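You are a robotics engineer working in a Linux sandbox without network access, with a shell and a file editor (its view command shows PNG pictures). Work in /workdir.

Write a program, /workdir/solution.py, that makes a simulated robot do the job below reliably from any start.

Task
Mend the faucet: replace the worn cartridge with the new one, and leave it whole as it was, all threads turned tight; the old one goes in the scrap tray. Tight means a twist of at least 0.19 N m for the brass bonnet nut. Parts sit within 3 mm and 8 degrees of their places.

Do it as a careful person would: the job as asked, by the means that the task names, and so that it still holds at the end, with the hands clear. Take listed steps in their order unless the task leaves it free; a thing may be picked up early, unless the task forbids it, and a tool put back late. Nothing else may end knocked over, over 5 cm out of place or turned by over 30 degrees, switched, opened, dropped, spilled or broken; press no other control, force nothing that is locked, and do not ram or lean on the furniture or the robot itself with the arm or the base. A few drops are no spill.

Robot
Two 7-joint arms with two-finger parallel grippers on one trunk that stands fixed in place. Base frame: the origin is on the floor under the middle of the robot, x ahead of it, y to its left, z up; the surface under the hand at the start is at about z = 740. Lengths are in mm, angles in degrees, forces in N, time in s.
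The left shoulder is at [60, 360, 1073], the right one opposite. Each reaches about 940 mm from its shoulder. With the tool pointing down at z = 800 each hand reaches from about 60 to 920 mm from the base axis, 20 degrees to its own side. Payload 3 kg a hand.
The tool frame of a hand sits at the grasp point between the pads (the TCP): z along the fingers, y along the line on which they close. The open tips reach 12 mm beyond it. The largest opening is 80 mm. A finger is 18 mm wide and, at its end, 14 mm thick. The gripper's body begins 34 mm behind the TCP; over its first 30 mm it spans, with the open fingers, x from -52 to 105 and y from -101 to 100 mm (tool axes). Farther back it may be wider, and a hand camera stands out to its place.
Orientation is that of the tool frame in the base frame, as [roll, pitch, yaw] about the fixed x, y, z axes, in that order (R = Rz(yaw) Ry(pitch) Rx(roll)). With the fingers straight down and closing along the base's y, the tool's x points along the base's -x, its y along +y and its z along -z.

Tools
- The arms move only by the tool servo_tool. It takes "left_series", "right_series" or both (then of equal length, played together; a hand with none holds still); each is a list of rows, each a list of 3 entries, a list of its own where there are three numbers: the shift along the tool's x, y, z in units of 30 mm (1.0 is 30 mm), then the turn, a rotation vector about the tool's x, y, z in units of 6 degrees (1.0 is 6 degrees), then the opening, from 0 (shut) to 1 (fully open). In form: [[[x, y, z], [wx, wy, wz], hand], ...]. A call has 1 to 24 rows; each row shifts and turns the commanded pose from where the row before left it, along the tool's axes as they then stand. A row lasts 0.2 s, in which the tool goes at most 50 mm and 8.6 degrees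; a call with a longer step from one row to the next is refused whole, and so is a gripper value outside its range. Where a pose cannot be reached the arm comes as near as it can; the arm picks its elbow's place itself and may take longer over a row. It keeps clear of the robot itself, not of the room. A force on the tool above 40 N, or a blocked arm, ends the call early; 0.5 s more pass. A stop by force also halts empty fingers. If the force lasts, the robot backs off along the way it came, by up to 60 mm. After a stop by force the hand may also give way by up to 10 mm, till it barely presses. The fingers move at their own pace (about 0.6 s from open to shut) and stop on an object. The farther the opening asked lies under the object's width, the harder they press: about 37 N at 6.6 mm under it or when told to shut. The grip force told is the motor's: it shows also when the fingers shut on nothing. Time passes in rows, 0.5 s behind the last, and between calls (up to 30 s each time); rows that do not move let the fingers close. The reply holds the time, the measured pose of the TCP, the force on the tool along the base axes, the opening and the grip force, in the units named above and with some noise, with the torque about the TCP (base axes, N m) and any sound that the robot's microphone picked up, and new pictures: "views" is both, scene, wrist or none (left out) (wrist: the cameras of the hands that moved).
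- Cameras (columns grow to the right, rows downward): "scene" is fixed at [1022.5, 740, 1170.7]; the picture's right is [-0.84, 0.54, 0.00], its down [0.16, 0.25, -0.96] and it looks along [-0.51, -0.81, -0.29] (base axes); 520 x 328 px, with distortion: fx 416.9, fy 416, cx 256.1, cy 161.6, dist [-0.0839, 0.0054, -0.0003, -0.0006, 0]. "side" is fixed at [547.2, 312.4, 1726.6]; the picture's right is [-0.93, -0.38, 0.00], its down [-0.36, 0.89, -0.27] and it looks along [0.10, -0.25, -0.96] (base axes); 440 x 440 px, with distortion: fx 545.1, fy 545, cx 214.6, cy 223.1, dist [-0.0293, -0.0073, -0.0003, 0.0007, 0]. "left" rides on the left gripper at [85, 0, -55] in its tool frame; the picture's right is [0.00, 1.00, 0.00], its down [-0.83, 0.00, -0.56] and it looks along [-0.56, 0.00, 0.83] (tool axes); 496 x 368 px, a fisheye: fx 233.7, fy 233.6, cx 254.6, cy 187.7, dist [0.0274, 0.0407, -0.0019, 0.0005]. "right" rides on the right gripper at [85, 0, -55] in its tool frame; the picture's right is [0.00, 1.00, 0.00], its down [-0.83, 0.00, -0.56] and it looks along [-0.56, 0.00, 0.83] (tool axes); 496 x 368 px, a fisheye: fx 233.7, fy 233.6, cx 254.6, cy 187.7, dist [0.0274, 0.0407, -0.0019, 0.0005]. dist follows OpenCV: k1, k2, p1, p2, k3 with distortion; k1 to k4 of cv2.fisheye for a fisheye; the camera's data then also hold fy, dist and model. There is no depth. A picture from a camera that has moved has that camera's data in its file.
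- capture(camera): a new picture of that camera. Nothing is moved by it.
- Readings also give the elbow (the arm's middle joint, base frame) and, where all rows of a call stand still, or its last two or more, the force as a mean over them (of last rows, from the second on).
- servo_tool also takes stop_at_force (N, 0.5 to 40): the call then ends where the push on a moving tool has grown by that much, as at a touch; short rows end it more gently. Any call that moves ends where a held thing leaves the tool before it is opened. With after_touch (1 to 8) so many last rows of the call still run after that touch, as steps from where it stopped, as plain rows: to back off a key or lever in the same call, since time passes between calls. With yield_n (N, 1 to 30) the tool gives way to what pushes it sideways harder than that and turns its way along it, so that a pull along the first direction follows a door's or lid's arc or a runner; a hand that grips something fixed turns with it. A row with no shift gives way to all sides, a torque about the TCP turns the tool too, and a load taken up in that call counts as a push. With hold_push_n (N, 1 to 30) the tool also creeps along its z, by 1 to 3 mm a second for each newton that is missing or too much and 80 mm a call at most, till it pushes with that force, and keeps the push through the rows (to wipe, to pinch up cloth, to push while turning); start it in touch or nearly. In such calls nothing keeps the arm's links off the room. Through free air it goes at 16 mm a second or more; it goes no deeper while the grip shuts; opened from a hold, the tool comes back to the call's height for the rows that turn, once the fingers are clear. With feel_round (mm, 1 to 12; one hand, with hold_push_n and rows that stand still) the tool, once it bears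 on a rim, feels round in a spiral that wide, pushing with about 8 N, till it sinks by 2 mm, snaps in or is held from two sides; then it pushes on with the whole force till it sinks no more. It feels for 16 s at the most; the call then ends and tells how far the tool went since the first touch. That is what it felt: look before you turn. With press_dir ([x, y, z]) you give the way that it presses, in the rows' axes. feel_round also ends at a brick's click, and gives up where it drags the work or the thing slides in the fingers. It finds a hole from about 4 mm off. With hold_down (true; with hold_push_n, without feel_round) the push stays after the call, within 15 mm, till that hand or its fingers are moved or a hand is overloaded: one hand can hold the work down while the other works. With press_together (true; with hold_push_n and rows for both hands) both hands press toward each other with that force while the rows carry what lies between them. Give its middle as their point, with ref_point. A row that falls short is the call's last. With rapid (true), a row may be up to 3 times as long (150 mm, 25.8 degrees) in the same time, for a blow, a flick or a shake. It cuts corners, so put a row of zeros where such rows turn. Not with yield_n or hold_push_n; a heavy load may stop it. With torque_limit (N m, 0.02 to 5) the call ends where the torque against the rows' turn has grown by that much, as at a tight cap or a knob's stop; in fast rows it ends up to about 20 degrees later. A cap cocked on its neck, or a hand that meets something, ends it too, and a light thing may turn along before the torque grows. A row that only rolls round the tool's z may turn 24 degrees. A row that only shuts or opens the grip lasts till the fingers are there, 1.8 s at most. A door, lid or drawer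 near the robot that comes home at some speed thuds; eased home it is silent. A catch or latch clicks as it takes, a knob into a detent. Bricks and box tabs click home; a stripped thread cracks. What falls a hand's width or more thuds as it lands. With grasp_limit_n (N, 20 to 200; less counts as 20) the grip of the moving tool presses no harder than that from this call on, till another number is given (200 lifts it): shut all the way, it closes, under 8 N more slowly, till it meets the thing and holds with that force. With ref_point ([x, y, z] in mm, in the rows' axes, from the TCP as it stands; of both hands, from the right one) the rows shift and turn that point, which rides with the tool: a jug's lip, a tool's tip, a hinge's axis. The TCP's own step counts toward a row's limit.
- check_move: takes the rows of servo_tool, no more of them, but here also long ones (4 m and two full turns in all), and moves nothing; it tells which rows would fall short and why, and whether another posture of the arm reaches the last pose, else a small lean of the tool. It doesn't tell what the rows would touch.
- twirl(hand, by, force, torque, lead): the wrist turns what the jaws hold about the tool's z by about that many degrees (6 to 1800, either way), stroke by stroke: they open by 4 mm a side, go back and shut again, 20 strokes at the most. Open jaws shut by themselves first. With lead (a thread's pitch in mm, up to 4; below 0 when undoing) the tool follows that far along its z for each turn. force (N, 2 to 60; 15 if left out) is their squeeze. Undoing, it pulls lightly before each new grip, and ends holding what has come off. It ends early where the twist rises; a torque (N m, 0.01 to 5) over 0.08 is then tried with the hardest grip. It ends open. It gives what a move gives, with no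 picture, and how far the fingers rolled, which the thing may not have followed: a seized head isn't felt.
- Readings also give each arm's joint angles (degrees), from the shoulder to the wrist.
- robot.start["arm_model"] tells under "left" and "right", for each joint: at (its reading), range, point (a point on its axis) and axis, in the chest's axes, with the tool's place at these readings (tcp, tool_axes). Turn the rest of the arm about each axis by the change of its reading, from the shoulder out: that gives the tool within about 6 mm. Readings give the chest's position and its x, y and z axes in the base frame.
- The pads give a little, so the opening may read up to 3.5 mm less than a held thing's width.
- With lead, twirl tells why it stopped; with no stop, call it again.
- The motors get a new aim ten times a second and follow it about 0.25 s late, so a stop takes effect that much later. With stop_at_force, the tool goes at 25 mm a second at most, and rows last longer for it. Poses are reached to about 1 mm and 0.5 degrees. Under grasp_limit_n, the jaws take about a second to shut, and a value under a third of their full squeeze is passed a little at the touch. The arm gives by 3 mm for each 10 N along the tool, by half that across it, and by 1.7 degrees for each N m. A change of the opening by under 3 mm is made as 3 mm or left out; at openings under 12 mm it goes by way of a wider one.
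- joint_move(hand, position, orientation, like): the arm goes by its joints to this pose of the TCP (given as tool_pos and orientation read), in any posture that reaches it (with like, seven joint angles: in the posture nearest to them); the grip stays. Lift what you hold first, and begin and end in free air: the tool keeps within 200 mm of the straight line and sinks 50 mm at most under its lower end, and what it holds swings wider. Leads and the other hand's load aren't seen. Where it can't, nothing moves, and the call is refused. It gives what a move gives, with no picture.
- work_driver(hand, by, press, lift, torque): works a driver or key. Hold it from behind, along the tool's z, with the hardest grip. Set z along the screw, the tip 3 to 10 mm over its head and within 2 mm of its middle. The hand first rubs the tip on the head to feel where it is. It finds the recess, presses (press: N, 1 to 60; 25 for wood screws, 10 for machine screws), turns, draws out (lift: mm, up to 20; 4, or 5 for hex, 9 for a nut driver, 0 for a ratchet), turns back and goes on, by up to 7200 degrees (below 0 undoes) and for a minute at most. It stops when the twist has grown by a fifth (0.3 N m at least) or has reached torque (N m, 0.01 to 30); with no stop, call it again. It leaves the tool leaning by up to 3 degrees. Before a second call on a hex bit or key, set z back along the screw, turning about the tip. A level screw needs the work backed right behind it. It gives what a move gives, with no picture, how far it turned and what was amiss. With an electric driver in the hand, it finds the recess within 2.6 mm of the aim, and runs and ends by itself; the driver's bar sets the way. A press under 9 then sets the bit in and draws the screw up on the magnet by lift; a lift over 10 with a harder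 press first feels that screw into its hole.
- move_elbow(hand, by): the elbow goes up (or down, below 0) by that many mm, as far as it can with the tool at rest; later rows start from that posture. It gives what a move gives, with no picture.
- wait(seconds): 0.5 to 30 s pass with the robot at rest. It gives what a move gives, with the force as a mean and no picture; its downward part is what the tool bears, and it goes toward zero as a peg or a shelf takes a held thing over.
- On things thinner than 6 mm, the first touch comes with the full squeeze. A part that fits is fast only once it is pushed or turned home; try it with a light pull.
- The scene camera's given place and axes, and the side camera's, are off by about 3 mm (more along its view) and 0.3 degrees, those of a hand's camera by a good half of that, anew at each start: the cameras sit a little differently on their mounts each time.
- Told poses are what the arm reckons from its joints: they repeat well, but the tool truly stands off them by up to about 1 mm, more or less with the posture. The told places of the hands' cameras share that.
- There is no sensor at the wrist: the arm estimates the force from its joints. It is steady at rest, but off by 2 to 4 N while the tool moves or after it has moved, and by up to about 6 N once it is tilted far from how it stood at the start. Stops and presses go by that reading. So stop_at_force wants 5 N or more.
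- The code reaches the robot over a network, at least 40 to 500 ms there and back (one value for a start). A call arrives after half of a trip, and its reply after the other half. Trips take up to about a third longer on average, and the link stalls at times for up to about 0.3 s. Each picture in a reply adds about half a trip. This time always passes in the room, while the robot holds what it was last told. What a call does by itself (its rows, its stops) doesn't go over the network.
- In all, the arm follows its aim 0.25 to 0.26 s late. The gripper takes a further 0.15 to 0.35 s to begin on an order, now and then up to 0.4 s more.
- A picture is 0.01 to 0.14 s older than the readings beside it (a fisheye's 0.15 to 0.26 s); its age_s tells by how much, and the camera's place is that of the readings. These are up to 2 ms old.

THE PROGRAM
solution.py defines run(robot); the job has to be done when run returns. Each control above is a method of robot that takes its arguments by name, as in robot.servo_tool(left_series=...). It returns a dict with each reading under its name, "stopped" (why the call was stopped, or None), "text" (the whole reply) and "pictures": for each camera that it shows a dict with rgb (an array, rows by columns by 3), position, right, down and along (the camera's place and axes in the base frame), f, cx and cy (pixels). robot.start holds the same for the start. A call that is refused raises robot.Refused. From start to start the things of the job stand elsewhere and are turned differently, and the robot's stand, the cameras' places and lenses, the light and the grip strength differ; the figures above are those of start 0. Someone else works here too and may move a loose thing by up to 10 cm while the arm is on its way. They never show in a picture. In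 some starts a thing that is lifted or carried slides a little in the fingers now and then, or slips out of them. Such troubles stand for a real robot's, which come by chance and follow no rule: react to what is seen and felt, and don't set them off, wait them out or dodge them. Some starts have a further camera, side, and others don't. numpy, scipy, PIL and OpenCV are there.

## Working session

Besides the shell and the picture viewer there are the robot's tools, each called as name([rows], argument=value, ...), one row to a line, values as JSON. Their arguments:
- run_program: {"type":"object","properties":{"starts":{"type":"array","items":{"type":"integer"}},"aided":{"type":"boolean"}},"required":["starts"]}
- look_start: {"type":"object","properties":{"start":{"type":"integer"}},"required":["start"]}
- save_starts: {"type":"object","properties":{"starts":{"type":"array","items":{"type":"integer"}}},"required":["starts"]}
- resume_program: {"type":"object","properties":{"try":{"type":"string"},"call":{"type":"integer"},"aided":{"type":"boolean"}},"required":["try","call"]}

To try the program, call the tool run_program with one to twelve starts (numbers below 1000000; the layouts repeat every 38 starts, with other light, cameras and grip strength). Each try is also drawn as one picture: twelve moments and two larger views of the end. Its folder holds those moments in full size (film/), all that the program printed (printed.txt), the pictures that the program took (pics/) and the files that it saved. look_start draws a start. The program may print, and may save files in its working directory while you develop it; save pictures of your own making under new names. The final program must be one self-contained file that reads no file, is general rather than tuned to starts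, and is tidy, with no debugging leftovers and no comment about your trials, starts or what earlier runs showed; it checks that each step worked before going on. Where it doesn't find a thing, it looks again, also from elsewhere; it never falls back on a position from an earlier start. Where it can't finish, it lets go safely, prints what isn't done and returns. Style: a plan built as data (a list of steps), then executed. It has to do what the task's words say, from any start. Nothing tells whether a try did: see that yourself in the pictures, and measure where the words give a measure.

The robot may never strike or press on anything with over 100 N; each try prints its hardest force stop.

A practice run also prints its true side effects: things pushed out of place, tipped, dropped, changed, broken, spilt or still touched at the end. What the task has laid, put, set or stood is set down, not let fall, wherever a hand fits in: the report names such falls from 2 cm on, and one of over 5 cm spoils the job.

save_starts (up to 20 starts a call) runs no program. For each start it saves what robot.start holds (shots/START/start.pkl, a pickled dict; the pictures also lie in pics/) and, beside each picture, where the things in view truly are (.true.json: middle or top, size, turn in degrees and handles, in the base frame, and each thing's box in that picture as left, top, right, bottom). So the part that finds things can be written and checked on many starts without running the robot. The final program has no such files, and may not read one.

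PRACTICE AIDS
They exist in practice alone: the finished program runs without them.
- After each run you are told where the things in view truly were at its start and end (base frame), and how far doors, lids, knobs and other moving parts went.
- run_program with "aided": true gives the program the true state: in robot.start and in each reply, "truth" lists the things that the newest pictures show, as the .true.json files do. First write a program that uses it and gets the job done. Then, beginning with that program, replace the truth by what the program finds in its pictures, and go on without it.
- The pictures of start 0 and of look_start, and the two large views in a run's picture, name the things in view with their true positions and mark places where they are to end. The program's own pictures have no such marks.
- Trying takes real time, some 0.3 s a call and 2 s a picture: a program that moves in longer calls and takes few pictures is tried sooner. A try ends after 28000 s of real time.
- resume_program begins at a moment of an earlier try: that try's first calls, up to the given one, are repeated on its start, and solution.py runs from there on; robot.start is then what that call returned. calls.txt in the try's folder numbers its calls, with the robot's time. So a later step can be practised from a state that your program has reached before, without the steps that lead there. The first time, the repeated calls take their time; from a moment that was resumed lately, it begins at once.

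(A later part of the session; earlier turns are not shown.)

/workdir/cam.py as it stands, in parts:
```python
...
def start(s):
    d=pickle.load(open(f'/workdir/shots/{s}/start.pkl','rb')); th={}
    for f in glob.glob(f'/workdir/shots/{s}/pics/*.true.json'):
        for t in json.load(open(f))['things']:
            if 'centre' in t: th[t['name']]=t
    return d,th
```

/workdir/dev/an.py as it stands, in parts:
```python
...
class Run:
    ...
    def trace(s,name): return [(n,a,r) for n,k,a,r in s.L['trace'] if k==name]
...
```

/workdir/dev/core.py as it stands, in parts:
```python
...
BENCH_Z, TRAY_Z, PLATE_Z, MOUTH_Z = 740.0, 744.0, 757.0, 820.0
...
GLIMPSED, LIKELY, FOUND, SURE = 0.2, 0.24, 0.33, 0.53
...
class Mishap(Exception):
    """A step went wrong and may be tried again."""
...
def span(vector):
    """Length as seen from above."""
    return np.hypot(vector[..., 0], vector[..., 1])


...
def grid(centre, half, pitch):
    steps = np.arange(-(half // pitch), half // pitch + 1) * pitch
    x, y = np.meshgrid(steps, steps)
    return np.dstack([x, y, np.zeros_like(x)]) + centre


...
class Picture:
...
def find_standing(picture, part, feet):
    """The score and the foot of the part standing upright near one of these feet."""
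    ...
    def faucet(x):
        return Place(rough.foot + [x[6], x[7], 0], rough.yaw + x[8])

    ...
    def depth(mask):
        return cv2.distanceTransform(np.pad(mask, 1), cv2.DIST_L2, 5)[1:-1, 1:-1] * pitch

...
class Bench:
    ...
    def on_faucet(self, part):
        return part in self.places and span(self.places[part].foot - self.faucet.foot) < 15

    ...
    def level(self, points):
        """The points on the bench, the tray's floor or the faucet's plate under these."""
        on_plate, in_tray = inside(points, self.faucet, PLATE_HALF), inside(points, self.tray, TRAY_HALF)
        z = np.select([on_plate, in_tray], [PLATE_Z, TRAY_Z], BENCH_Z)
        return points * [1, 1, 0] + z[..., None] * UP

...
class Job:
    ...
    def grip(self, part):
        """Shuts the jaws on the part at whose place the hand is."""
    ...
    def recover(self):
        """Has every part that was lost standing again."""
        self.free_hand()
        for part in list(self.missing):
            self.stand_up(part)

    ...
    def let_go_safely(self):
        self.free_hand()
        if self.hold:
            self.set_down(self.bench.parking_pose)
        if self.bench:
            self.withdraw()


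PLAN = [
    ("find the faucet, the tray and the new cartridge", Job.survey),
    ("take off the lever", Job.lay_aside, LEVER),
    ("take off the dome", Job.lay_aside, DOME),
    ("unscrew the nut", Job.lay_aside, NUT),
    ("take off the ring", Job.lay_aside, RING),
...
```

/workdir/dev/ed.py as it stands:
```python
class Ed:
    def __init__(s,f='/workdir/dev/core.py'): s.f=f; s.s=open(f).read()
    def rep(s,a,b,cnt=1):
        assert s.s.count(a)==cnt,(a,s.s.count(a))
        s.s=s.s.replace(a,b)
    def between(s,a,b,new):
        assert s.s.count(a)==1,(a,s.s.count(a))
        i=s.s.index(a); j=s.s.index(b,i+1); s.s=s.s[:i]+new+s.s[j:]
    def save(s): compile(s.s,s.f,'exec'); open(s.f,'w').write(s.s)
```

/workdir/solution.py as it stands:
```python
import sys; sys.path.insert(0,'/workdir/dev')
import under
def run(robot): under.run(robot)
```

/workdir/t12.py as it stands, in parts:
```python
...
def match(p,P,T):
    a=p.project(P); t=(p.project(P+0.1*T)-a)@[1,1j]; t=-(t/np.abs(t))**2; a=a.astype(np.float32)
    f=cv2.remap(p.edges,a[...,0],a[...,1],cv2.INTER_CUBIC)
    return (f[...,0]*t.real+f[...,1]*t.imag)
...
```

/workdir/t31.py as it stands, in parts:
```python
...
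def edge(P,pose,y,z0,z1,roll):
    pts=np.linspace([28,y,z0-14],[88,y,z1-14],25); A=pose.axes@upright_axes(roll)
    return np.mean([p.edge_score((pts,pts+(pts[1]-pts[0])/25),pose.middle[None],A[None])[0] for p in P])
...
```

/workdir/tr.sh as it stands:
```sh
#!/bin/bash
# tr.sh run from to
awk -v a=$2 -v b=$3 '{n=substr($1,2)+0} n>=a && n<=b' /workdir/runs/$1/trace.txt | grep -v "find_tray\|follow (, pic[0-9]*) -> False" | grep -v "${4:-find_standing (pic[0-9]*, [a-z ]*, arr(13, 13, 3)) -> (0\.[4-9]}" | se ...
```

```bash
cd /workdir; cat > e1.py <<'EOF'
import sys; sys.path.insert(0,'dev')
from ed import Ed
e=Ed()
e.rep('''    """A step went wrong and may be tried again."""
''','''    """A step went wrong and may be tried again."""


class Unseen(Mishap):
    """A whole search came to nothing."""
''')
e.rep('raise Mishap("the faucet is not to be seen")','raise Unseen("the faucet is not to be seen")')
e.rep('raise Mishap(f"the {part.name} is not to be seen")','raise Unseen(f"the {part.name} is not to be seen")')
e.rep('''    return np.concatenate([function(*(a[at:at + size] for a in arrays)) for at in range(0, len(arrays[0]), size)])
''','''    results = [function(*(a[at:at + size] for a in arrays)) for at in range(0, len(arrays[0]), size)]
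    return np.concatenate(results) if results else np.zeros(0, bool)
''')
e.rep('''    """Points of the bench, the room of the bench's own colour around each, and how far each is from the edge."""''',
'''    """A grid of points, the room of the bench's own colour around each, and how far each is inside the bench's edge."""''')
e.rep('''    return points[::4, ::4], depth(free)[::4, ::4], depth(bench)[::4, ::4]''',
'''    inland = depth(bench) - cv2.distanceTransform(1 - bench, cv2.DIST_L2, 5) * pitch
    return points[::4, ::4], depth(free)[::4, ::4], inland[::4, ::4]''')
e.between('    def ground(self, part','    def off_leaflet','''    def read_map(self, values, points):
        """What a map of the bench says at these points."""
        x, y, _ = np.moveaxis(points - self.spots[0, 0], -1, 0) / span(self.spots[0, 1] - self.spots[0, 0])
        return map_coordinates(values, [y, x], order=1, mode="nearest")

    def ground(self, part, centre, half, pitch, but=()):
        """Points around centre on which the part could rest."""
        points = self.level(grid(centre, half, pitch))
        others = [self.faucet.foot, *but] + [place.foot for other, place in self.places.items() if other is not part]
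        vacant = np.all([span(points - foot) > 30 for foot in others], 0)
        return points[vacant & (self.read_map(self.inland, points) > -40)]

''')
e.rep('''        tips = [tcp + side * (shape[:, 0, 2:3] - 6) * axes[:, :, 1] for side in (1, -1)]
        merit -= np.maximum(14 - np.minimum(*map(self.room_at, tips)), 0) * (tcp[:, 2] < BENCH_Z + 42)
''','''        tips = tcp + np.multiply.outer([1, -1], (shape[:, 0, 2:3] - 6) * axes[:, :, 1])
        merit -= np.maximum(14 - self.read_map(self.room, tips).min(0), 0) * (tcp[:, 2] < BENCH_Z + 42)
''')
i=e.s.index('def run(robot):')
e.s=e.s[:i]+'''def carry_out(job, robot, words, step, *parts):
    """Tries a step till it works or patience runs out; tells whether it worked."""
    patience = 7
    while patience > 0:
        try:
            job.recover()
            step(job, *parts)
            return True
        except (Mishap, robot.Refused) as mishap:
            print(f"While trying to {words}: {mishap}.")
            patience -= 3 if isinstance(mishap, Unseen) else 1
    return False


def run(robot):
    job = Job(robot)
    for index, entry in enumerate(PLAN):
        if not carry_out(job, robot, *entry):
            try:
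                job.let_go_safely()
            except (Mishap, robot.Refused) as mishap:
                print(f"While letting go: {mishap}.")
            print("Not done:", "; ".join(words for words, *_ in PLAN[index:]) + ".")
            return
    print("The faucet is mended.")
'''
e.save()
EOF
python3 e1.py; awk 'length>120 {print FILENAME": "FNR": "$0}' dev/core.py; ./tr.sh 066_start19 176 196 | cut -c1-170 | head -40; ./tr.sh 065_start11 44 60 | cut -c1-170 | head -40
```

```text
[176]    mv3 t356.8 [619.1, 9.6, 913.5] [-179.9, 0.2, -135.1] F[-0.2, 0.1, -1.2] Tz0.03 g25.0   
[177] find_standing (pic177, new cartridge) -> (0.61, [618.99   9.93 802.  ])
[177] STEP put the ring back
[177] > lower_onto_faucet (, ring)
[177] PRINT UNDER none ring
[177] > take (, ring)
[178]    mv1 t358.8 [619.1, 9.0, 934.9] [-179.9, 0.2, -135.1] F[-0.5, 0.7, -0.8] Tz-0.02 g25.0   
[178] best_pose (, ring, 15, 2) -> ([738.72 261.71 754.5 ], -90.30, 0.00)
[178] best_pose (, ring, 15, 2) -> ([738.72 261.71 754.5 ], -90.30, 0.00)
[179]    mv20 t363.8 [739.7, 261.6, 934.6] [-179.7, 0.0, 89.5] F[-1.2, 0.0, -1.5] Tz0.0 g56.0   
[180] find_standing (pic180, lever) -> (0.33, [497.58 118.75 740.  ])
[181]    mv3 t366.2 [738.6, 261.7, 847.1] [179.8, 0.0, 89.6] F[-1.6, 0.4, 0.7] Tz0.09 g56.0   
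[182]    mv18 t370.8 [739.3, 261.3, 775.3] [179.8, 0.0, 89.6] F[-1.0, -0.6, 0.1] Tz0.1 g56.0 {'saf': 7}  
[184]    mv1 t372.7 [739.1, 261.4, 775.0] [179.9, 0.0, 89.6] F[-1.0, -0.5, 0.1] Tz0.1 g56.0   
[185]    mv6 t374.9 [738.6, 260.9, 753.7] [179.9, 0.0, 89.6] F[-1.4, 0.5, 1.4] Tz0.0 g56.0 {'saf': 7}  
[185] > grip (, ring)
[186]    mv1 t376.9 [738.7, 261.0, 754.0] [179.9, 0.0, 89.6] F[-1.4, 0.5, 1.4] Tz0.0 g33.5   
[187]    mv6 t379.1 [738.8, 260.6, 934.9] [-180.0, 0.0, 89.5] F[-0.5, 0.4, -1.6] Tz0.09 g33.5   
[188]    mv9 t381.8 [619.6, 8.6, 935.2] [-180.0, 0.1, 119.6] F[-1.1, 1.7, -1.0] Tz0.02 g33.5   
[189] find_held (pic189, Hold(ring,[ -0.   -0.  -14.5],p0.0,y105.0), [619.6   8.6 935.2]) -> (0.61, [ -0.41   0.17 -14.49], -1.63) 0.7s
[189] Hold(ring,[ -0.41   0.17 -14.49],p-1.6,y105.0)
[190]    mv1 t384.3 [618.7, 9.8, 935.3] [-179.8, -1.8, 119.9] F[-0.5, 1.2, -0.7] Tz0.1 g33.5   
[191]    mv17 t388.6 [618.9, 9.6, 868.6] [-179.8, -1.7, 120.0] F[-0.7, 0.1, -0.2] Tz-0.04 g33.5 {'saf': 7}  
[192]    mv1 t389.8 [619.0, 9.7, 867.6] [-179.8, -1.7, 120.0] F[-0.8, -0.4, -0.2] Tz0.04 g33.5   
[193]    mv8 t392.5 [619.3, 9.2, 854.1] [179.9, -1.5, 119.6] F[-1.1, 0.0, -0.5] Tz0.05 g33.5 {'saf': 7} STOP row 8 : force 
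[193] > check_seated (, ring)
[193] > release ()
[194]    mv1 t394.0 [618.4, 9.0, 854.2] [179.9, -1.5, 119.6] F[-0.7, 0.0, -0.7] Tz0.01 g48.5   
[195]    mv3 t395.6 [618.2, 9.1, 903.7] [179.9, -1.5, 119.6] F[-0.9, 0.5, -1.6] Tz0.07 g48.5   
[196] find_standing (pic196, ring) -> (0.47, [618.34  10.54 840.  ])
[196] STEP put the nut back
[196] > lower_onto_faucet (, nut)
[196] PRINT UNDER none nut
[196] > take (, nut)
[44] find_standing (pic44, lever) -> (0.58, [602.42  76.01 740.  ])
[44] STEP take off the dome
[44] > take (, dome)
[45]    mv4 t80.6 [590.7, 69.2, 935.0] [180.0, -4.4, 29.7] F[0.5, -1.8, -1.0] Tz-0.03 g60.9   
[46]    mv8 t82.8 [495.5, -79.4, 935.5] [-180.0, -0.1, 90.0] F[-2.3, 0.1, 1.8] Tz-0.09 g77.9   
[47]    move_elbow [214.0, 244.9, 1337.0] [29.7, 21.9, 16.6, 110.9, -8.1, 48.4, -39.8]
[48]    mv1 t84.9 [495.4, -79.5, 935.4] [180.0, 0.0, 89.7] F[-3.0, -0.7, 1.7] Tz-0.14 g77.9   
[49]    mv3 t86.1 [494.3, -80.5, 853.8] [180.0, 0.0, 89.7] F[-2.7, -1.1, 1.4] Tz-0.02 g77.9   
[50]    mv1 t87.0 [495.1, -79.7, 847.7] [-179.9, 0.0, 90.2] F[-1.9, -0.6, 1.3] Tz-0.03 g77.9   
[50] > grip (, dome)
[51]    mv1 t88.9 [495.1, -79.7, 847.7] [-180.0, 0.0, 90.1] F[-1.8, -0.9, 1.5] Tz-0.03 g54.7   
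[52]    mv10 t91.5 [494.6, -80.1, 862.2] [-180.0, 0.0, 90.1] F[-1.5, -0.4, 0.3] Tz-0.11 g54.7   ['heard: pop']
[53]    mv3 t92.7 [494.6, -79.8, 935.5] [-179.9, 0.0, 90.1] F[-2.3, -1.6, -0.7] Tz0.03 g54.7   
[53] > set_down (, )
[53] best_pose (, dome, 28) -> ([374.87  -7.77 778.  ], -0.11, 0.00)
[54]    mv13 t96.8 [375.1, -7.7, 934.5] [-180.0, -0.3, 179.6] F[-2.1, 0.3, -0.3] Tz-0.08 g54.7   
[55] find_standing (pic55, new cartridge) -> (0.00, None)
[55] find_standing (pic55, new cartridge) -> (0.24, [452.51  30.94 740.  ])
[55] find_standing (pic55, lever) -> (0.13, [596.39  71.82 740.  ])
[55] find_standing (pic55, lever) -> (0.27, [533.89 -10.53 740.  ]) 0.5s
[55] find_held (pic55, Hold(dome,[ -0.  -0. -38.],p0.0,y90.0), [375.1  -7.7 934.5]) -> (0.54, [  0.03   0.24 -37.37], -0.61) 1.0s
[55] Hold(dome,[  0.03   0.24 -37.37],p-0.6,y90.0)
[56]    mv2 t99.8 [375.8, -7.7, 872.8] [-179.8, 0.1, 179.9] F[-1.8, -2.8, -0.1] Tz-0.1 g54.7   
[57]    mv23 t105.0 [375.2, -7.6, 792.1] [-179.8, 0.1, 179.9] F[-1.4, -1.2, 0.4] Tz0.0 g54.1 {'saf': 7} STOP row 23 : force 
[58]    mv3 t106.1 [375.2, -7.5, 792.1] [-179.8, 0.1, 179.9] F[-1.2, -1.6, 1.0] Tz-0.02 g54.1 {'saf': 7} STOP row 2 : force 
[58] PRINT While trying to take off the dome: something is in the way of the hand.
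[58] STEP take off the dome
[58] > take (, dome)
[59]    mv5 t107.8 [374.6, -8.0, 935.1] [179.9, 0.0, 180.0] F[-1.5, -0.7, -0.2] Tz0.02 g54.1   
[59] > set_down (, )
[59] best_pose (, dome, 28) -> ([374.85  -8.01 777.37], -0.11, -0.61)
[60]    mv2 t109.5 [376.3, -8.1, 935.8] [-179.8, -0.4, 180.0] F[-2.0, 0.0, -0.5] Tz-0.03 g54.1   
```

```bash
cd /workdir; cat > dev/lowgrip.py <<'EOF'
"""Dev test: each part is gripped too high once, as if it had slid down in the jaws."""
import numpy as np, core as C, wrap as W
def run(robot,**k):
    rng=np.random.default_rng(int(abs(robot.start['left_tool_pos'][0]*10))); grip=C.Job.grip; done=set()
    most={C.LEVER:10,C.DOME:16,C.NUT:14,C.RING:3.5,C.NEW:15,C.WORN:15}
    def g(job,part):
        key=part,job.bench.on_faucet(part)
        if key not in done and key!=(C.NUT,True):
            done.add(key); d=most[part]*rng.uniform(0.55,1); C.print('HIGH',part.name,round(d,1)); job.go(job.arm.pos+d*C.UP)
        return grip(job,part)
    C.Job.grip=g
    W.run(robot,**k)
EOF
printf "import sys; sys.path.insert(0,'/workdir/dev')\nimport lowgrip\ndef run(robot): lowgrip.run(robot)\n" > solution.py
```

```text
(no output)
```

run_program(starts=[2,3,10,14], aided=true)

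```text
start 2: the program ran to its end; ended at 698 s after 356 calls; force stops 0; side effects: none; picture: runs/067_start2/film.png
truly, at the start (base frame, mm): new cartridge middle [619.0, -100.0, 777.0], turned -120.0 degrees; faucet lever middle [679.0, 71.0, 879.0], turned -135.0 degrees; chrome dome middle [654.0, 46.0, 834.0], turned -135.0 degrees; scrap tray top [669.0, 176.0, 744.0], turned 16.0 degrees; scrap tray middle [669.0, 176.0, 752.0], turned 16.0 degrees; blue liner tile middle [781.0, 356.0, 748.0], turned -45.0 degrees; green tile middle [800.0, 426.0, 745.0], turned -135.0 degrees; blue liner tile middle [876.0, 261.0, 748.0], turned -45.0 degrees; patterned tile middle [856.0, 371.0, 745.0], turned 45.0 degrees; long white tile middle [930.0, 296.0, 745.0], turned -45.0 degrees; green tile middle [856.0, 482.0, 745.0], turned -135.0 degrees
truly, at the end (base frame, mm): new cartridge middle [656.0, 44.0, 839.0], turned -136.0 degrees; faucet lever middle [680.0, 70.0, 879.0], turned -136.0 degrees; chrome dome middle [654.0, 46.0, 834.0], turned -134.0 degrees; worn cartridge middle [671.0, 175.0, 781.0], turned -150.0 degrees; scrap tray top [669.0, 176.0, 744.0], turned 16.0 degrees; faucet leaflet middle [839.0, -80.0, 873.0], turned -133.0 degrees; scrap tray middle [669.0, 176.0, 752.0], turned 16.0 degrees; blue liner tile middle [876.0, 261.0, 748.0], turned -45.0 degrees
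[31] HIGH lever 8.0
[51] HIGH dome 13.4
[124] HIGH ring 2.2
[134] While trying to take off the ring: the arm was stopped (stopped in row 22 (left hand): the held thing left the tool; the commanded pose is now the measured one).
[149] HIGH worn cartridge 10.9
[180] HIGH new cartridge 8.9
[201] HIGH ring 2.4
[221] HIGH nut 10.2
[298] HIGH dome 11.0
[319] HIGH lever 8.5
[356] The faucet is mended.

start 3: the program ran to its end; ended at 703 s after 442 calls; force stops 0; side effects: none; picture: runs/067_start3/film.png
truly, at the start (base frame, mm): new cartridge middle [597.0, -114.0, 777.0], turned -143.0 degrees; faucet lever middle [644.0, 36.0, 879.0], turned -135.0 degrees; chrome dome middle [619.0, 11.0, 834.0], turned -135.0 degrees; scrap tray top [670.0, 180.0, 744.0], turned -136.0 degrees; scrap tray middle [670.0, 180.0, 752.0], turned -136.0 degrees; blue liner tile middle [745.0, 321.0, 748.0], turned -45.0 degrees; green tile middle [764.0, 391.0, 745.0], turned -135.0 degrees; patterned tile middle [820.0, 335.0, 745.0], turned 45.0 degrees; blue liner tile middle [841.0, 226.0, 748.0], turned -45.0 degrees; green tile middle [820.0, 447.0, 745.0], turned -135.0 degrees; long white tile middle [894.0, 261.0, 745.0], turned -45.0 degrees; patterned tile middle [876.0, 391.0, 745.0], turned -135.0 degrees; faucet leaflet middle [861.0, -160.0, 873.0], turned -144.0 degrees
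truly, at the end (base frame, mm): new cartridge middle [620.0, 9.0, 839.0], turned -135.0 degrees; faucet lever middle [644.0, 36.0, 879.0], turned -135.0 degrees; chrome dome middle [619.0, 11.0, 834.0], turned -135.0 degrees; worn cartridge middle [670.0, 176.0, 781.0], turned -150.0 degrees; scrap tray top [670.0, 180.0, 744.0], turned -136.0 degrees; scrap tray middle [670.0, 180.0, 752.0], turned -136.0 degrees; faucet leaflet middle [861.0, -160.0, 873.0], turned -144.0 degrees; blue liner tile middle [841.0, 226.0, 748.0], turned -45.0 degrees
[31] HIGH lever 6.2
[51] HIGH dome 10.5
[122] HIGH ring 2.6
[140] HIGH worn cartridge 13.6
[171] HIGH new cartridge 12.2
[193] HIGH ring 2.6
[217] HIGH nut 11.0
[355] HIGH dome 12.7
[400] HIGH lever 7.0
[403] While trying to push the lever back on: the arm was stopped (stopped in row 4 (left hand): the held thing left the tool; the commanded pose is now the measured one).
[442] The faucet is mended.

start 10: the program ran to its end; ended at 656 s after 390 calls; force stops 0; side effects: none; picture: runs/067_start10/film.png
truly, at the start (base frame, mm): new cartridge middle [544.0, -137.0, 777.0], turned 86.0 degrees; faucet lever middle [679.0, -70.0, 879.0], turned -135.0 degrees; chrome dome middle [654.0, -95.0, 834.0], turned -135.0 degrees; scrap tray top [790.0, 29.0, 744.0], turned -103.0 degrees
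truly, at the end (base frame, mm): new cartridge middle [656.0, -97.0, 839.0], turned -135.0 degrees; faucet lever middle [679.0, -71.0, 879.0], turned -135.0 degrees; chrome dome middle [654.0, -95.0, 834.0], turned -138.0 degrees; worn cartridge middle [806.0, 43.0, 781.0], turned -174.0 degrees; scrap tray top [790.0, 29.0, 744.0], turned -103.0 degrees; scrap tray middle [790.0, 29.0, 752.0], turned -103.0 degrees; faucet leaflet middle [977.0, -213.0, 873.0], turned -129.0 degrees; blue liner tile middle [876.0, 119.0, 748.0], turned -45.0 degrees
[31] HIGH lever 6.3
[51] HIGH dome 10.5
[122] HIGH ring 3.0
[140] HIGH worn cartridge 9.7
[170] HIGH new cartridge 9.6
[173] While trying to push in the new cartridge: the new cartridge slipped out of the jaws.
[219] HIGH ring 2.4
[239] HIGH nut 7.8
[331] HIGH dome 14.4
[376] HIGH lever 7.4
[390] The faucet is mended.

start 14: the program ran to its end; ended at 580 s after 354 calls; force stops 0; side effects: none; picture: runs/067_start14/film.png
truly, at the start (base frame, mm): new cartridge middle [561.0, -7.0, 777.0], turned -37.0 degrees; faucet lever middle [644.0, -35.0, 879.0], turned -135.0 degrees; chrome dome middle [619.0, -60.0, 834.0], turned -135.0 degrees; scrap tray top [610.0, 114.0, 744.0], turned -136.0 degrees; scrap tray middle [610.0, 114.0, 752.0], turned -136.0 degrees; blue liner tile middle [745.0, 250.0, 748.0], turned -45.0 degrees; green tile middle [764.0, 320.0, 745.0], turned -135.0 degrees; blue liner tile middle [841.0, 155.0, 748.0], turned -45.0 degrees; patterned tile middle [820.0, 264.0, 745.0], turned 45.0 degrees; faucet leaflet middle [819.0, -142.0, 873.0], turned -126.0 degrees; long white tile middle [894.0, 190.0, 745.0], turned -45.0 degrees; green tile middle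 [820.0, 376.0, 745.0], turned -135.0 degrees; patterned tile middle [876.0, 320.0, 745.0], turned -135.0 degrees
truly, at the end (base frame, mm): new cartridge middle [620.0, -61.0, 839.0], turned -135.0 degrees; faucet lever middle [644.0, -35.0, 879.0], turned -135.0 degrees; chrome dome middle [619.0, -60.0, 834.0], turned -134.0 degrees; worn cartridge middle [612.0, 112.0, 781.0], turned -100.0 degrees; scrap tray top [610.0, 114.0, 744.0], turned -136.0 degrees; faucet leaflet middle [819.0, -142.0, 873.0], turned -126.0 degrees; scrap tray middle [610.0, 114.0, 752.0], turned -136.0 degrees; blue liner tile middle [841.0, 155.0, 748.0], turned -45.0 degrees; blue liner tile middle [745.0, 250.0, 748.0], turned -45.0 degrees
[31] HIGH lever 8.3
[51] HIGH dome 11.7
[125] HIGH ring 2.1
[143] HIGH worn cartridge 9.2
[173] HIGH new cartridge 10.4
[194] HIGH ring 2.4
[215] HIGH nut 9.6
[305] While trying to push the dome back on: something is in the way of the hand.
[319] HIGH dome 10.1
[340] HIGH lever 9.9
[354] The faucet is mended.
```

```bash
cd /workdir; for s in 2 3 10 14; do echo "== $s"; grep "HIGH\|find_held" runs/067_start$s/trace.txt | sed 's/find_held (pic[0-9]*, Hold(\([a-z ]*\),.*) ->/  \1/' | cut -c1-90 | tr '\n' ' ' | sed 's/\[[0-9]*\] PRINT HIGH/\n/g; s/  */ /g' | cut -c1-230; echo; done; ./tr.sh 067_start14 296 312 | cut -c1-180 | head -40
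```

```text
== 2

 lever 8.0 [37] lever (0.42, [ -2.78 0.05 -28. ], -4.19) 0.6s [39] lever (0.47, [ -2.76 0.14 -28.01], -4.39) 0.6s 
 dome 13.4 [57] dome (0.18, [ -5.54 -0.43 -38. ], -13.12) 0.8s [59] dome (0.18, [ -4.28 -0. -43.25], -8.33) 0.7s [61] dome (0.19, [ -5.66 0.23 -38.02], -12.97) 0.9s [112] nut (0.76, [ 0.07 0.19 -31.66], 0.26) 0.6s 
 ring 2.2 [130] ring (0.55, [ 0.57 0.27 -17.88], -3.04) 0.6s [132] ring (0.55, [ 0.52 0.16 -17.87], -3.11) 0.7s 
 worn cartridge 10.9 [155] worn cartridge (0.41, [ 1.7 0.08 -76.18], 0.98) 0.7s [157] worn cartridge (0.45, [ 1.87 0.13 -76.17], 1.02) 0.7s 
 new cartridge 8.9 [185] new cartridge (0.69, [ 1.47 0.1 -73.54], 1.50) 0.7s 
 ring 2.4 [206] ring (0.68, [ -0.04 0.19 -17.01], -1.89) 0.7s 
 nut 10.2 [226] nut (0.78, [ -0.29 0.08 -41.35], -0.48) 0.7s 
 dome 11.0 [303] dome (0.49, [ 0.12 0.04 -48.05], -1.35) 0.9s 
 lever 8.5 [324] lever (0.32, [ -1.33 -0.09 -28.06], 0.14) 0.6s [326] lever (0.39, [ -0.74 0.03 -28.49], -0.19) 0.6s [328] lever (0.42, [ -0.82 -0.08 -28.49], -0.10) 0.6s [346] lever (0.41, [ -0.6 0.01 -20.64], -0.77) 0.6s 

== 3

 lever 6.2 [37] lever (0.42, [ -2.36 0.17 -25.64], -3.83) 0.6s [39] lever (0.47, [ -2.29 0.12 -25.65], -3.80) 
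 dome 10.5 [57] dome (0.48, [ 0.25 0.03 -48. ], 0.17) 1.0s [59] dome (0.53, [ -0.12 0.21 -47.43], -0.21) 0.9s [110] nut (0.69, [ 0.4 0.13 -32.47], 0.04) 0.7s 
 ring 2.6 [128] ring (0.52, [ -1.64 -0.12 -14.5 ], 0.19) 0.7s 
 worn cartridge 13.6 [146] worn cartridge (0.41, [ 1.53 0.13 -78.24], 1.43) 0.7s [148] worn cartridge (0.43, [ 1.57 0.06 -78.24], 1.40) 0.6s 
 new cartridge 12.2 [176] new cartridge (0.77, [ 0.51 -0.12 -76.53], 1.11) 0.7s 
 ring 2.6 [198] ring (0.53, [ 0.74 0.14 -18.6 ], -3.50) 0.7s [200] ring (0.59, [ 0.74 -0.12 -18.58], -3.23) 0.7s 
 nut 11.0 [222] nut (0.33, [ -3.71 0.03 -38.54], -4.52) 0.7s [224] nut (0.35, [ -3.76 0.08 -38.75], -4.26) 0.7s [226] nut (0.39, [ -3.83 0.06 -38.75], -4.20) 0.7s [244] nut (0.68, [ -0.83 -0.11 -31.32], -0.39) 0.7s 
 dome 12.7 [360] dome (0.21, [ -3.21 -0.07 -42.37], -7.73) 0.8s [362] dome (0.18, [ -3.09 0.03 -42.85], -7.15) 0.9s [364] dome (0.18, [ -2.76 -0.03 -43.06], -7.65) 0.9s [366] dome (0.18, [ -2.88 0.06 -42.92], -7.59) 0.9s [384] dom
 lever 7.0 [432] lever (0.39, [ -0.85 0.01 -20.28], -0.30) 0.6s 

== 10

 lever 6.3 [37] lever (0.45, [ -1.88 0.27 -25.85], -4.07) 0.6s [39] lever (0.48, [ -1.92 0.28 -25.84], -4.02) 0.5s 
 dome 10.5 [57] dome (0.49, [ 0.43 0.31 -48.63], 0.68) 1.0s [59] dome (0.54, [ 0.44 0.33 -48.62], 0.66) 1.1s [110] nut (0.63, [ 0.9 0.3 -32.89], 0.32) 0.6s 
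 ring 3.0 [128] ring (0.56, [ -0.51 0.01 -15.76], 0.57) 0.5s 
 worn cartridge 9.7 [146] worn cartridge (0.55, [ 1.71 0.1 -73.71], 1.06) 0.7s [148] worn cartridge (0.54, [ 1.68 0.04 -73.71], 1.06) 0.7s 
 new cartridge 9.6 [201] new cartridge (0.65, [ 0.11 0.1 -63.94], 0.59) 0.7s 
 ring 2.4 [224] ring (0.63, [ -0.02 0.29 -17.16], -1.84) 0.7s 
 nut 7.8 [244] nut (0.75, [ 0.06 0.14 -39.32], -0.11) 0.7s 
 dome 14.4 [336] dome (0.21, [ -2.69 0.28 -45.26], -7.07) 1.0s [338] dome (0.15, [ -3.64 0.22 -39.33], -14.52) 0.9s [340] dome (0.15, [ -5.03 0.38 -38. ], -12.92) 0.9s [342] dome (0.14, [ -2.94 0.23 -44.87], -7.20) 0.9s [360] dome
 lever 7.4 [381] lever (0.36, [ -1.13 0.05 -27.86], 0.15) 0.6s 

== 14

 lever 8.3 [37] lever (0.40, [ 2.17 0.12 -28.33], 3.36) 0.7s [39] lever (0.45, [ 2.15 0.17 -28.33], 3.24) 0.7s 
 dome 11.7 [57] dome (0.20, [ -2.41 0.17 -42.5 ], -7.26) 1.0s [59] dome (0.21, [ -2.36 0.17 -42.58], -7.33) 1.0s [61] dome (0.21, [ -2.35 0.23 -42.61], -7.38) 0.9s [113] nut (0.72, [ 0.75 0.25 -32.97], -0.16) 0.6s 
 ring 2.1 [131] ring (0.68, [ 1.12 0.28 -16.83], -2.07) 0.7s 
 worn cartridge 9.2 [149] worn cartridge (0.53, [ 2.1 -0.17 -73.74], 0.64) 0.7s [151] worn cartridge (0.57, [ 2.24 -0.2 -73.74], 0.70) 0.7s 
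 new cartridge 10.4 [178] new cartridge (0.72, [ 1.2 -0.29 -74.14], 0.88) 0.7s 
 ring 2.4 [199] ring (0.70, [ -2.27 0.23 -15.14], -0.79) 0.7s 
 nut 9.6 [220] nut (0.70, [ -0.58 0.06 -40.73], -0.00) 0.7s 
 dome 10.1 [324] dome (0.51, [ -0.99 0.09 -46.96], -0.37) 1.0s 
 lever 9.9 [345] lever (0.40, [ -0.85 0.06 -29.51], -0.85) 0.6s 

[296] find_standing (pic296, nut) -> (0.59, [618.09 -57.77 812.  ])
[296] STEP push the dome back on
[296] > lower_onto_faucet (, dome)
[296] > take (, dome)
[297]    mv2 t496.6 [618.0, -59.5, 934.3] [179.9, 0.1, -64.9] F[-0.1, -0.2, -0.3] Tz0.08 g63.2   
[297] best_pose (, dome, 15, 2) -> ([ 546.5  -177.85  778.  ], 60.03, 0.00)
[297] best_pose (, dome, 15, 2) -> ([ 546.5  -177.85  778.  ], 60.03, 0.00)
[298]    mv9 t499.0 [546.9, -178.0, 935.2] [179.8, 0.1, -120.0] F[0.6, 1.0, -0.2] Tz0.15 g78.2   
[300]    mv3 t500.5 [547.0, -177.9, 847.1] [-179.9, 0.1, -119.9] F[0.6, 0.3, 0.0] Tz0.15 g78.2   
[301]    mv9 t502.9 [546.7, -177.9, 814.2] [-179.9, 0.1, -119.9] F[0.5, 1.3, 0.3] Tz0.26 g78.2 {'saf': 7}  
[302] find_standing (pic302, lever) -> (0.33, [461.5  -93.45 740.  ])
[302] find_standing (pic302, lever) -> (0.33, [461.47 -93.42 740.  ])
[302] find_standing (pic302, dome) -> (0.11, [ 546.98 -176.11  740.  ])
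[302] find_standing (pic302, dome) -> (0.49, [ 495.7  -145.33  740.  ])
[303]    mv1 t504.9 [547.5, -178.2, 814.1] [-179.9, 0.1, -119.9] F[0.6, 1.0, 0.7] Tz0.24 g78.2   
[304]    mv9 t506.6 [547.3, -178.0, 801.0] [-180.0, 0.1, -119.9] F[0.4, -0.1, 0.3] Tz0.12 g78.2 {'saf': 7} STOP row 6 : force 
[305]    mv6 t507.6 [546.9, -178.1, 800.9] [-180.0, 0.1, -119.8] F[0.6, 0.3, 1.2] Tz0.16 g78.2 {'saf': 7} STOP row 2 : force 
[305] PRINT While trying to push the dome back on: something is in the way of the hand.
[305] STEP push the dome back on
[305] > lower_onto_faucet (, dome)
[305] > take (, dome)
[306]    mv4 t509.0 [546.3, -178.0, 934.6] [-179.9, -0.1, -119.9] F[0.1, -1.3, 0.2] Tz0.07 g78.2   
[306] best_pose (, dome, 15, 2) -> ([ 547.22 -177.9   778.  ], 15.03, 0.00)
[306] best_pose (, dome, 15, 2) -> ([ 547.22 -177.9   778.  ], 15.03, 0.00)
[307]    mv8 t511.2 [547.6, -177.6, 934.7] [-179.8, 0.1, -165.2] F[0.7, 0.3, 0.5] Tz0.1 g78.2   
[308] find_standing (pic308, dome) -> (0.01, [ 540.79 -173.65  740.  ])
[308] find_standing (pic308, dome) -> (0.53, [ 495.86 -145.95  740.  ]) 0.5s
[309]    mv3 t513.3 [547.4, -177.3, 846.8] [-179.8, 0.1, -165.1] F[-0.1, 0.2, 1.3] Tz0.33 g78.2   
[310]    mv9 t515.6 [547.5, -178.3, 814.0] [-179.9, -0.3, -164.6] F[0.7, 1.1, 0.7] Tz0.24 g78.2 {'saf': 7}  
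[311] find_standing (pic311, dome) -> (0.08, [ 545.94 -179.34  740.  ])
[311] find_standing (pic311, dome) -> (0.60, [ 496.03 -145.61  740.  ]) 0.5s
[311] find_standing (pic311, worn cartridge) -> (0.33, [612.88 116.88 744.  ])
[311] follow (, pic311) -> True 0.8s
[312]    mv4 t518.1 [547.0, -178.4, 934.7] [-179.9, -0.3, -164.6] F[-0.2, 0.7, -0.3] Tz0.02 g78.2   
[312] best_pose (, dome, 15, 2) -> ([ 496.03 -145.61  778.  ], 105.03, 0.00)
[312] best_pose (, dome, 15, 2) -> ([ 496.03 -145.61  778.  ], 105.03, 0.00)
```

```bash
cd /workdir; ./tr.sh 067_start3 217 345 | grep -v "> release\|> grip" | cut -c1-175 | awk 'NR<24 || NR%3==0' | head -75; ./tr.sh 067_start10 168 176 | cut -c1-170
```

```text
[217]    mv9 t343.6 [547.1, 82.6, 771.3] [179.9, 0.0, 139.9] F[-0.3, -1.4, 1.4] Tz0.13 g70.3 {'saf': 7}  
[217] PRINT HIGH nut 11.0
[218]    mv1 t344.5 [546.9, 82.7, 783.1] [179.9, 0.1, 139.9] F[-1.1, -0.6, 0.5] Tz-0.07 g70.3   
[219]    mv1 t346.2 [546.7, 82.4, 783.0] [-179.7, -0.2, 140.0] F[-1.6, -0.2, 1.0] Tz-0.04 g48.6   
[220]    mv5 t347.8 [547.4, 83.0, 934.3] [-179.7, -0.2, 140.1] F[0.4, -0.2, -1.4] Tz-0.08 g48.6   [(-63.0, 912.0)]
[221]    mv12 t350.7 [619.2, 11.1, 934.8] [179.9, 0.2, 60.5] F[-0.6, 0.1, -0.9] Tz0.03 g48.6   [(-142.0, 913.0)]
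[222] find_held (pic222, Hold(nut,[ -0.  -0. -32.],p0.0,y1245.0), [619.2  11.1 934.8]) -> (0.33, [ -3.71   0.03 -38.54], -4.52) 0.7s
[222] Hold(nut,[ -0.  -0. -32.],p0.0,y1245.0)
[222] > set_down (, )
[222] best_pose (, nut, 28) -> ([558.58  94.68 772.  ], -59.88, 0.00)
[223]    mv9 t354.5 [558.8, 94.1, 935.1] [179.9, -0.1, 119.8] F[-1.0, 0.7, -1.7] Tz0.07 g48.6   [(-83.0, 913.0)]
[224] find_held (pic224, Hold(nut,[ -0.  -0. -32.],p0.0,y1245.0), [558.8  94.1 935.1]) -> (0.35, [ -3.76   0.08 -38.75], -4.26) 0.7s
[224] Hold(nut,[ -3.76   0.08 -38.75],p-4.3,y1245.0)
[224] best_pose (, nut, 28) -> ([560.4  103.39 778.75], -59.88, -4.26)
[225]    mv2 t357.1 [567.0, 93.7, 935.3] [180.0, -4.2, 120.2] F[-0.4, 0.3, -2.1] Tz0.01 g48.6   [(-83.0, 913.0)]
[226] find_held (pic226, Hold(nut,[ -3.76   0.08 -38.75],p-4.3,y1245.0), [567.   93.7 935.3]) -> (0.39, [ -3.83   0.06 -38.75], -4.20) 0.7s
[226] Hold(nut,[ -3.83   0.06 -38.75],p-4.2,y1245.0)
[227]    mv2 t359.1 [563.2, 97.3, 867.7] [179.9, -4.1, 120.3] F[-0.4, 0.1, -1.1] Tz0.0 g48.6   [(-83.0, 846.0)]
[228]    mv21 t363.9 [560.3, 103.5, 784.8] [-180.0, -4.2, 120.3] F[-0.4, -0.9, -1.2] Tz0.17 g48.6 {'saf': 7}  [(-83.0, 763.0)]
[229]    mv8 t365.3 [561.0, 103.6, 783.0] [-180.0, -4.1, 120.3] F[-0.8, -0.7, 0.4] Tz0.09 g48.6 {'saf': 7} STOP row 4 : force [(-83.0, 761.0)]
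[230]    mv1 t366.5 [561.0, 103.6, 783.0] [-180.0, -4.1, 120.3] F[-0.6, -0.9, 0.2] Tz0.07 g63.7   
[231]    mv3 t367.6 [562.3, 100.7, 832.7] [-179.7, -4.5, 120.3] F[-0.7, -0.9, -0.8] Tz0.04 g63.7   
[232] find_standing (pic232, nut) -> (0.62, [560.15 103.81 740.  ])
[232] > take (, nut)
[233] best_pose (, nut, 15, 2) -> ([560.15 103.81 772.  ], -59.88, 0.00)
[237]    mv10 t374.8 [560.4, 103.8, 808.5] [179.9, 0.2, 120.2] F[0.4, 1.3, -0.1] Tz0.15 g70.7 {'saf': 7}  
[239]    mv1 t376.2 [560.9, 103.1, 808.6] [179.9, 0.2, 120.2] F[0.3, 1.1, -0.2] Tz0.06 g70.7   
[242]    mv5 t381.9 [561.5, 103.7, 934.9] [-179.8, -0.3, 120.2] F[-0.2, 1.1, -1.4] Tz-0.06 g48.6   [(-83.0, 924.0)]
[244] Hold(nut,[ -0.83  -0.11 -31.32],p-0.4,y1245.0)
[247]    mv1 t390.4 [618.5, 9.1, 873.3] [180.0, -0.7, 59.9] F[-0.6, -0.1, 1.0] Tz0.01 g48.6   [(-143.0, 862.0)]
[249] STEP tighten the nut
[252]    move_elbow [254.2, 256.0, 1315.0] [25.3, 27.7, 7.6, 100.7, -4.4, 52.0, -42.1]
[255]    mv1 t402.5 [618.3, 10.9, 848.8] [180.0, 0.1, -131.9] F[0.6, -0.5, 0.4] Tz0.13 g70.3   
[258]    mv24 t411.1 [618.7, 10.1, 848.8] [180.0, 0.1, 97.6] F[-0.6, 0.7, 3.7] Tz0.03 g49.3 {'tl': 0.2}  [(85.0, 837.0)]
[261]    mv2 t416.4 [618.6, 10.2, 848.6] [180.0, 0.1, 47.9] F[2.1, -2.1, 2.9] Tz0.26 g49.3   [(35.0, 836.0)]
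[264]    mv2 t419.3 [618.5, 10.2, 848.6] [180.0, 0.1, 43.3] F[2.6, -2.8, 2.2] Tz0.17 g49.3   [(31.0, 836.0)]
[267]    mv2 t422.2 [618.5, 10.2, 848.6] [180.0, 0.1, 38.9] F[0.7, -0.9, 2.7] Tz0.1 g49.3   [(26.0, 836.0)]
[270]    mv2 t425.1 [618.5, 10.2, 848.6] [-180.0, 0.1, 34.3] F[1.6, 0.4, 2.4] Tz0.24 g49.3   [(22.0, 836.0)]
[273]    mv2 t428.0 [618.5, 10.2, 848.5] [180.0, 0.1, 29.6] F[1.0, -1.0, 2.8] Tz0.13 g49.3   [(17.0, 836.0)]
[276]    mv2 t430.9 [618.5, 10.2, 848.5] [180.0, 0.1, 25.3] F[0.9, 0.1, 3.2] Tz0.07 g49.3   [(13.0, 836.0)]
[279]    mv2 t433.8 [618.5, 10.2, 848.5] [-180.0, 0.1, 20.6] F[0.0, -0.7, 2.9] Tz0.12 g49.3   [(8.0, 836.0)]
[282]    mv8 t438.3 [618.5, 10.3, 848.3] [-179.9, 0.1, -22.0] F[0.6, -0.2, 2.9] Tz0.07 g49.3 {'tl': 0.2}  [(-34.0, 836.0)]
[285]    mv1 t443.0 [618.4, 11.0, 847.2] [-179.9, 0.0, -132.1] F[-0.5, 0.1, 0.2] Tz0.04 g63.3   
[288]    mv24 t453.9 [618.6, 10.5, 846.9] [-179.9, 0.0, 97.7] F[-0.2, -0.5, 0.3] Tz0.01 g48.6 {'tl': 0.2}  [(-165.0, 836.0)]
[291]    mv12 t465.0 [618.4, 9.4, 849.3] [179.6, -0.1, -132.0] F[-0.2, 0.3, 0.7] Tz-0.01 g63.7   
[294]    mv1 t468.2 [619.2, 11.2, 847.2] [180.0, 0.1, -132.3] F[-0.5, 1.8, 4.2] Tz0.04 g47.9   [(76.0, 835.0)]
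[297]    mv1 t481.7 [619.0, 10.7, 845.0] [-180.0, 0.1, -22.1] F[-1.2, -0.4, 0.8] Tz-0.04 g64.0   
[300]    mv1 t487.1 [618.8, 10.9, 845.8] [179.9, 0.0, -132.5] F[0.1, -0.2, -0.5] Tz-0.02 g49.3   
[303]    mv22 t501.4 [618.1, 10.5, 844.7] [-180.0, 0.0, -22.3] F[0.3, 0.2, -0.2] Tz-0.01 g49.0 {'tl': 0.2}  [(-64.0, 833.0)]
[306]    mv1 t506.3 [618.3, 10.5, 844.7] [-179.8, 0.1, -132.3] F[0.2, -0.3, -0.7] Tz-0.02 g63.0   
[309]    mv24 t513.2 [618.3, 10.7, 844.5] [-179.9, -0.2, 171.6] F[0.0, -0.6, 1.5] Tz0.19 g49.0 {'tl': 0.2} STOP row 12 : torque [(-120.0, 833.0)]
[312]    mv2 t516.1 [618.3, 10.7, 844.4] [-179.9, -0.2, 167.2] F[-1.0, 0.7, 3.5] Tz0.28 g49.0   [(-124.0, 833.0)]
[315]    mv2 t519.0 [618.3, 10.7, 844.4] [-179.9, -0.2, 162.9] F[-0.1, 0.5, 3.4] Tz0.27 g49.0   [(-129.0, 833.0)]
[318]    mv2 t521.9 [618.3, 10.8, 844.4] [-179.9, -0.2, 158.4] F[-0.6, 0.0, 3.6] Tz0.41 g49.0   [(-133.0, 833.0)]
[321]    mv2 t525.0 [618.3, 10.8, 844.4] [-179.9, -0.2, 154.0] F[-0.8, 1.0, 4.1] Tz0.43 g49.0   [(-137.0, 833.0)]
[324]    mv2 t527.9 [618.3, 10.8, 844.4] [-179.9, -0.2, 149.6] F[-1.1, 0.1, 4.0] Tz0.4 g49.0   [(-142.0, 833.0)]
[327]    mv2 t530.8 [618.1, 10.9, 844.2] [-180.0, -0.2, 145.4] F[-1.4, 1.2, 3.1] Tz0.71 g49.0   [(-145.0, 833.0)]
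[330]    mv2 t533.6 [618.8, 10.3, 843.9] [180.0, -0.2, 140.7] F[0.5, -0.5, 2.7] Tz0.56 g49.0   [(-145.0, 833.0)]
[333]    mv2 t536.5 [618.7, 10.4, 843.9] [180.0, -0.1, 135.9] F[0.7, 1.2, 3.7] Tz0.33 g49.0   [(-145.0, 833.0)]
[336]    mv2 t539.4 [618.4, 10.7, 843.9] [-180.0, -0.2, 131.3] F[1.0, 0.6, 3.6] Tz0.26 g48.6   [(-145.0, 833.0)]
[339]    mv2 t542.3 [618.6, 10.5, 843.9] [180.0, -0.2, 126.6] F[0.4, 1.7, 3.2] Tz0.17 g47.9   [(-145.0, 833.0)]
[342]    mv2 t545.2 [618.5, 10.7, 843.8] [-180.0, -0.1, 123.4] F[-0.3, 2.1, 3.5] Tz0.73 g47.9   [(-145.0, 833.0)]
[345]    mv1 t548.3 [618.7, 10.4, 842.2] [-180.0, -0.1, 118.9] F[-0.7, 1.4, 0.5] Tz0.01 g63.7   
[169]    mv1 t278.4 [546.2, -137.9, 840.0] [180.0, -0.1, 85.0] F[-1.2, -0.2, -0.3] Tz0.05 g22.3   
[170]    mv9 t280.8 [545.6, -138.6, 804.2] [180.0, -0.1, 84.5] F[-0.5, 0.8, 0.5] Tz0.06 g22.3 {'saf': 7}  
[170] > grip (, new cartridge)
[170] PRINT HIGH new cartridge 9.6
[171]    mv1 t281.5 [545.5, -138.5, 812.8] [180.0, -0.1, 84.5] F[0.6, -0.9, -1.9] Tz-0.16 g22.3   
[172]    mv1 t282.7 [545.5, -138.6, 812.9] [180.0, -0.1, 84.5] F[0.4, -0.9, -1.6] Tz-0.14 g8.4   
[173]    mv4 t284.1 [545.9, -138.2, 936.1] [180.0, -0.1, 85.0] F[0.4, 0.0, 0.7] Tz-0.17 g0.6   ['heard: thud']
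[173] PRINT While trying to push in the new cartridge: the new cartridge slipped out of the jaws.
[174]    mv1 t285.7 [545.6, -138.1, 934.8] [180.0, -0.1, 85.0] F[-0.5, -1.1, 0.8] Tz-0.02 g80.0   
[174] > stand_up (, new cartridge)
[174] > locate (, new cartridge)
[175]    mv20 t290.2 [577.6, -170.9, 935.1] [180.0, 0.0, -45.7] F[1.3, -0.5, -0.6] Tz-0.09 g80.0   
```

```bash
cd /workdir; cat > t59.py <<'EOF'
import glob,re,numpy as np
low=[];n=0;elsewhere=[]
for f in sorted(glob.glob('runs/0[56]*/trace.txt')):
    Ls=open(f).read().split('\n'); last={}
    for i,l in enumerate(Ls):
        m=re.match(r'\[(\d+)\] find_standing \(pic\d+, ([a-z ]+), (arr\([0-9, ]+\))\) -> \(([0-9.-]+), (None|\[(.*?)\])',l)
        if m:
            c,part,arr,s=int(m[1]),m[2],m[3],float(m[4]); p=np.array(m[6].split(),float) if m[6] else None
            if arr=='arr(13, 13, 3)': last[part]=(c,s,p)
            elif arr.count(',')==1 and part in last and last[part][0]==c and s>0.36:
                # next good sighting
                nxt=None
                for l2 in Ls[i+1:]:
                    m2=re.match(r'\[(\d+)\] find_standing \(pic\d+, '+part+r', (arr\([0-9, ]+\))\) -> \(([0-9.-]+), \[(.*?)\]',l2)
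                    if m2 and float(m2[3])>0.53: nxt=np.array(m2[4].split(),float); break
                elsewhere.append((s,last[part][1],part,None if nxt is None else round(float(np.hypot(*(nxt-p)[:2]))),f.split('/')[1],c))
        m=re.match(r'\[(\d+)\] > grip \(, ([a-z ]+)\)',l)
        if m and m[2] in last and int(m[1])-last[m[2]][0] in (2,3):
            n+=1
            if last[m[2]][1]<0.45: low.append((last[m[2]][1],m[2],f.split('/')[1],m[1]))
print(n,len(low)); print(sorted(low)[:25])
for e in sorted(elsewhere): 
    if e[0]<0.58: print(e)
EOF
python3 t59.py | head -70
```

```text
273 15
[(0.0, 'new cartridge', '059_start95', '162'), (0.0, 'new cartridge', '065_start19', '165'), (0.0, 'new cartridge', '066_start19', '162'), (0.0, 'nut', '065_start7', '236'), (0.0, 'nut', '066_start16', '258'), (0.0, 'ring', '059_start93', '183'), (0.0, 'ring', '065_start16', '204'), (0.06, 'dome', '054_start79', '318'), (0.06, 'lever', '059_start92', '325'), (0.06, 'new cartridge', '051_start58', '163'), (0.1, 'new cartridge', '063_start134', '163'), (0.25, 'dome', '065_start7', '367'), (0.38, 'ring', '066_start16', '198'), (0.44, 'lever', '059_start102', '313'), (0.44, 'lever', '067_start2', '342')]
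(0.37, 0.04, 'lever', 0, '054_start82', 155)
(0.37, 0.24, 'worn cartridge', 140, '067_start14', 171)
(0.37, 0.29, 'lever', None, '063_start134', 55)
(0.37, 0.3, 'worn cartridge', 2, '059_start95', 155)
(0.37, 0.31, 'lever', 114, '054_start81', 197)
(0.38, 0.19, 'lever', 2, '054_start82', 155)
(0.39, 0.03, 'lever', 2, '059_start92', 140)
(0.4, 0.0, 'ring', 1, '051_start70', 141)
(0.4, 0.09, 'lever', 1, '059_start90', 124)
(0.41, 0.03, 'lever', 0, '059_start92', 197)
(0.41, 0.06, 'lever', 1, '059_start92', 320)
(0.41, 0.09, 'lever', 0, '059_start90', 291)
(0.41, 0.09, 'lever', 187, '054_start84', 138)
(0.41, 0.15, 'lever', 2, '059_start92', 155)
(0.43, 0.08, 'lever', 0, '059_start90', 156)
(0.43, 0.08, 'lever', 1, '059_start90', 156)
(0.45, 0.04, 'lever', 1, '059_start90', 197)
(0.48, 0.0, 'ring', 1, '059_start93', 181)
(0.48, 0.03, 'lever', 0, '059_start92', 200)
(0.48, 0.06, 'lever', 1, '059_start92', 323)
(0.48, 0.07, 'lever', 1, '059_start92', 300)
(0.49, 0.04, 'lever', 1, '054_start82', 155)
(0.49, 0.11, 'dome', 0, '067_start14', 302)
(0.49, 0.26, 'lever', 1, '059_start92', 157)
(0.53, 0.01, 'dome', 0, '067_start14', 308)
```

```bash
cd /workdir; cat > e1.py <<'EOF'
import sys; sys.path.insert(0,'dev')
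from ed import Ed
e=Ed()
e.rep('''            if score < FOUND:
                score, foot = find_standing(picture, part, self.ground(part, place.foot, 130, 1.5))
                if score < SURE:
                    continue
''','''            if score < FOUND:
                needed = min(max(score, 0.1) + FOUND, SURE)
                score, foot = find_standing(picture, part, self.ground(part, place.foot, 130, 1.5))
                if score < needed:
                    continue
''')
e.rep('''# better is seen, to count at its known place, and to count elsewhere.''','''# better is seen, to count at its known place, and to count anywhere.''')
e.save()
EOF
python3 e1.py; awk 'length>120 {print FILENAME": "FNR": "$0}' dev/core.py; cp dev/core.py dev/core_v10.py; cp dev/core.py solution.py; python3 -c "import solution; print(len(solution.PLAN))"; grep -n "open(\|import " solution.py
```

```text
13
7:from collections import namedtuple
8:from copy import copy
9:from functools import lru_cache
10:from itertools import combinations, product
12:import cv2
13:import numpy as np
14:from scipy.ndimage import map_coordinates
15:from scipy.optimize import least_squares, minimize
16:from scipy.spatial.transform import Rotation
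```

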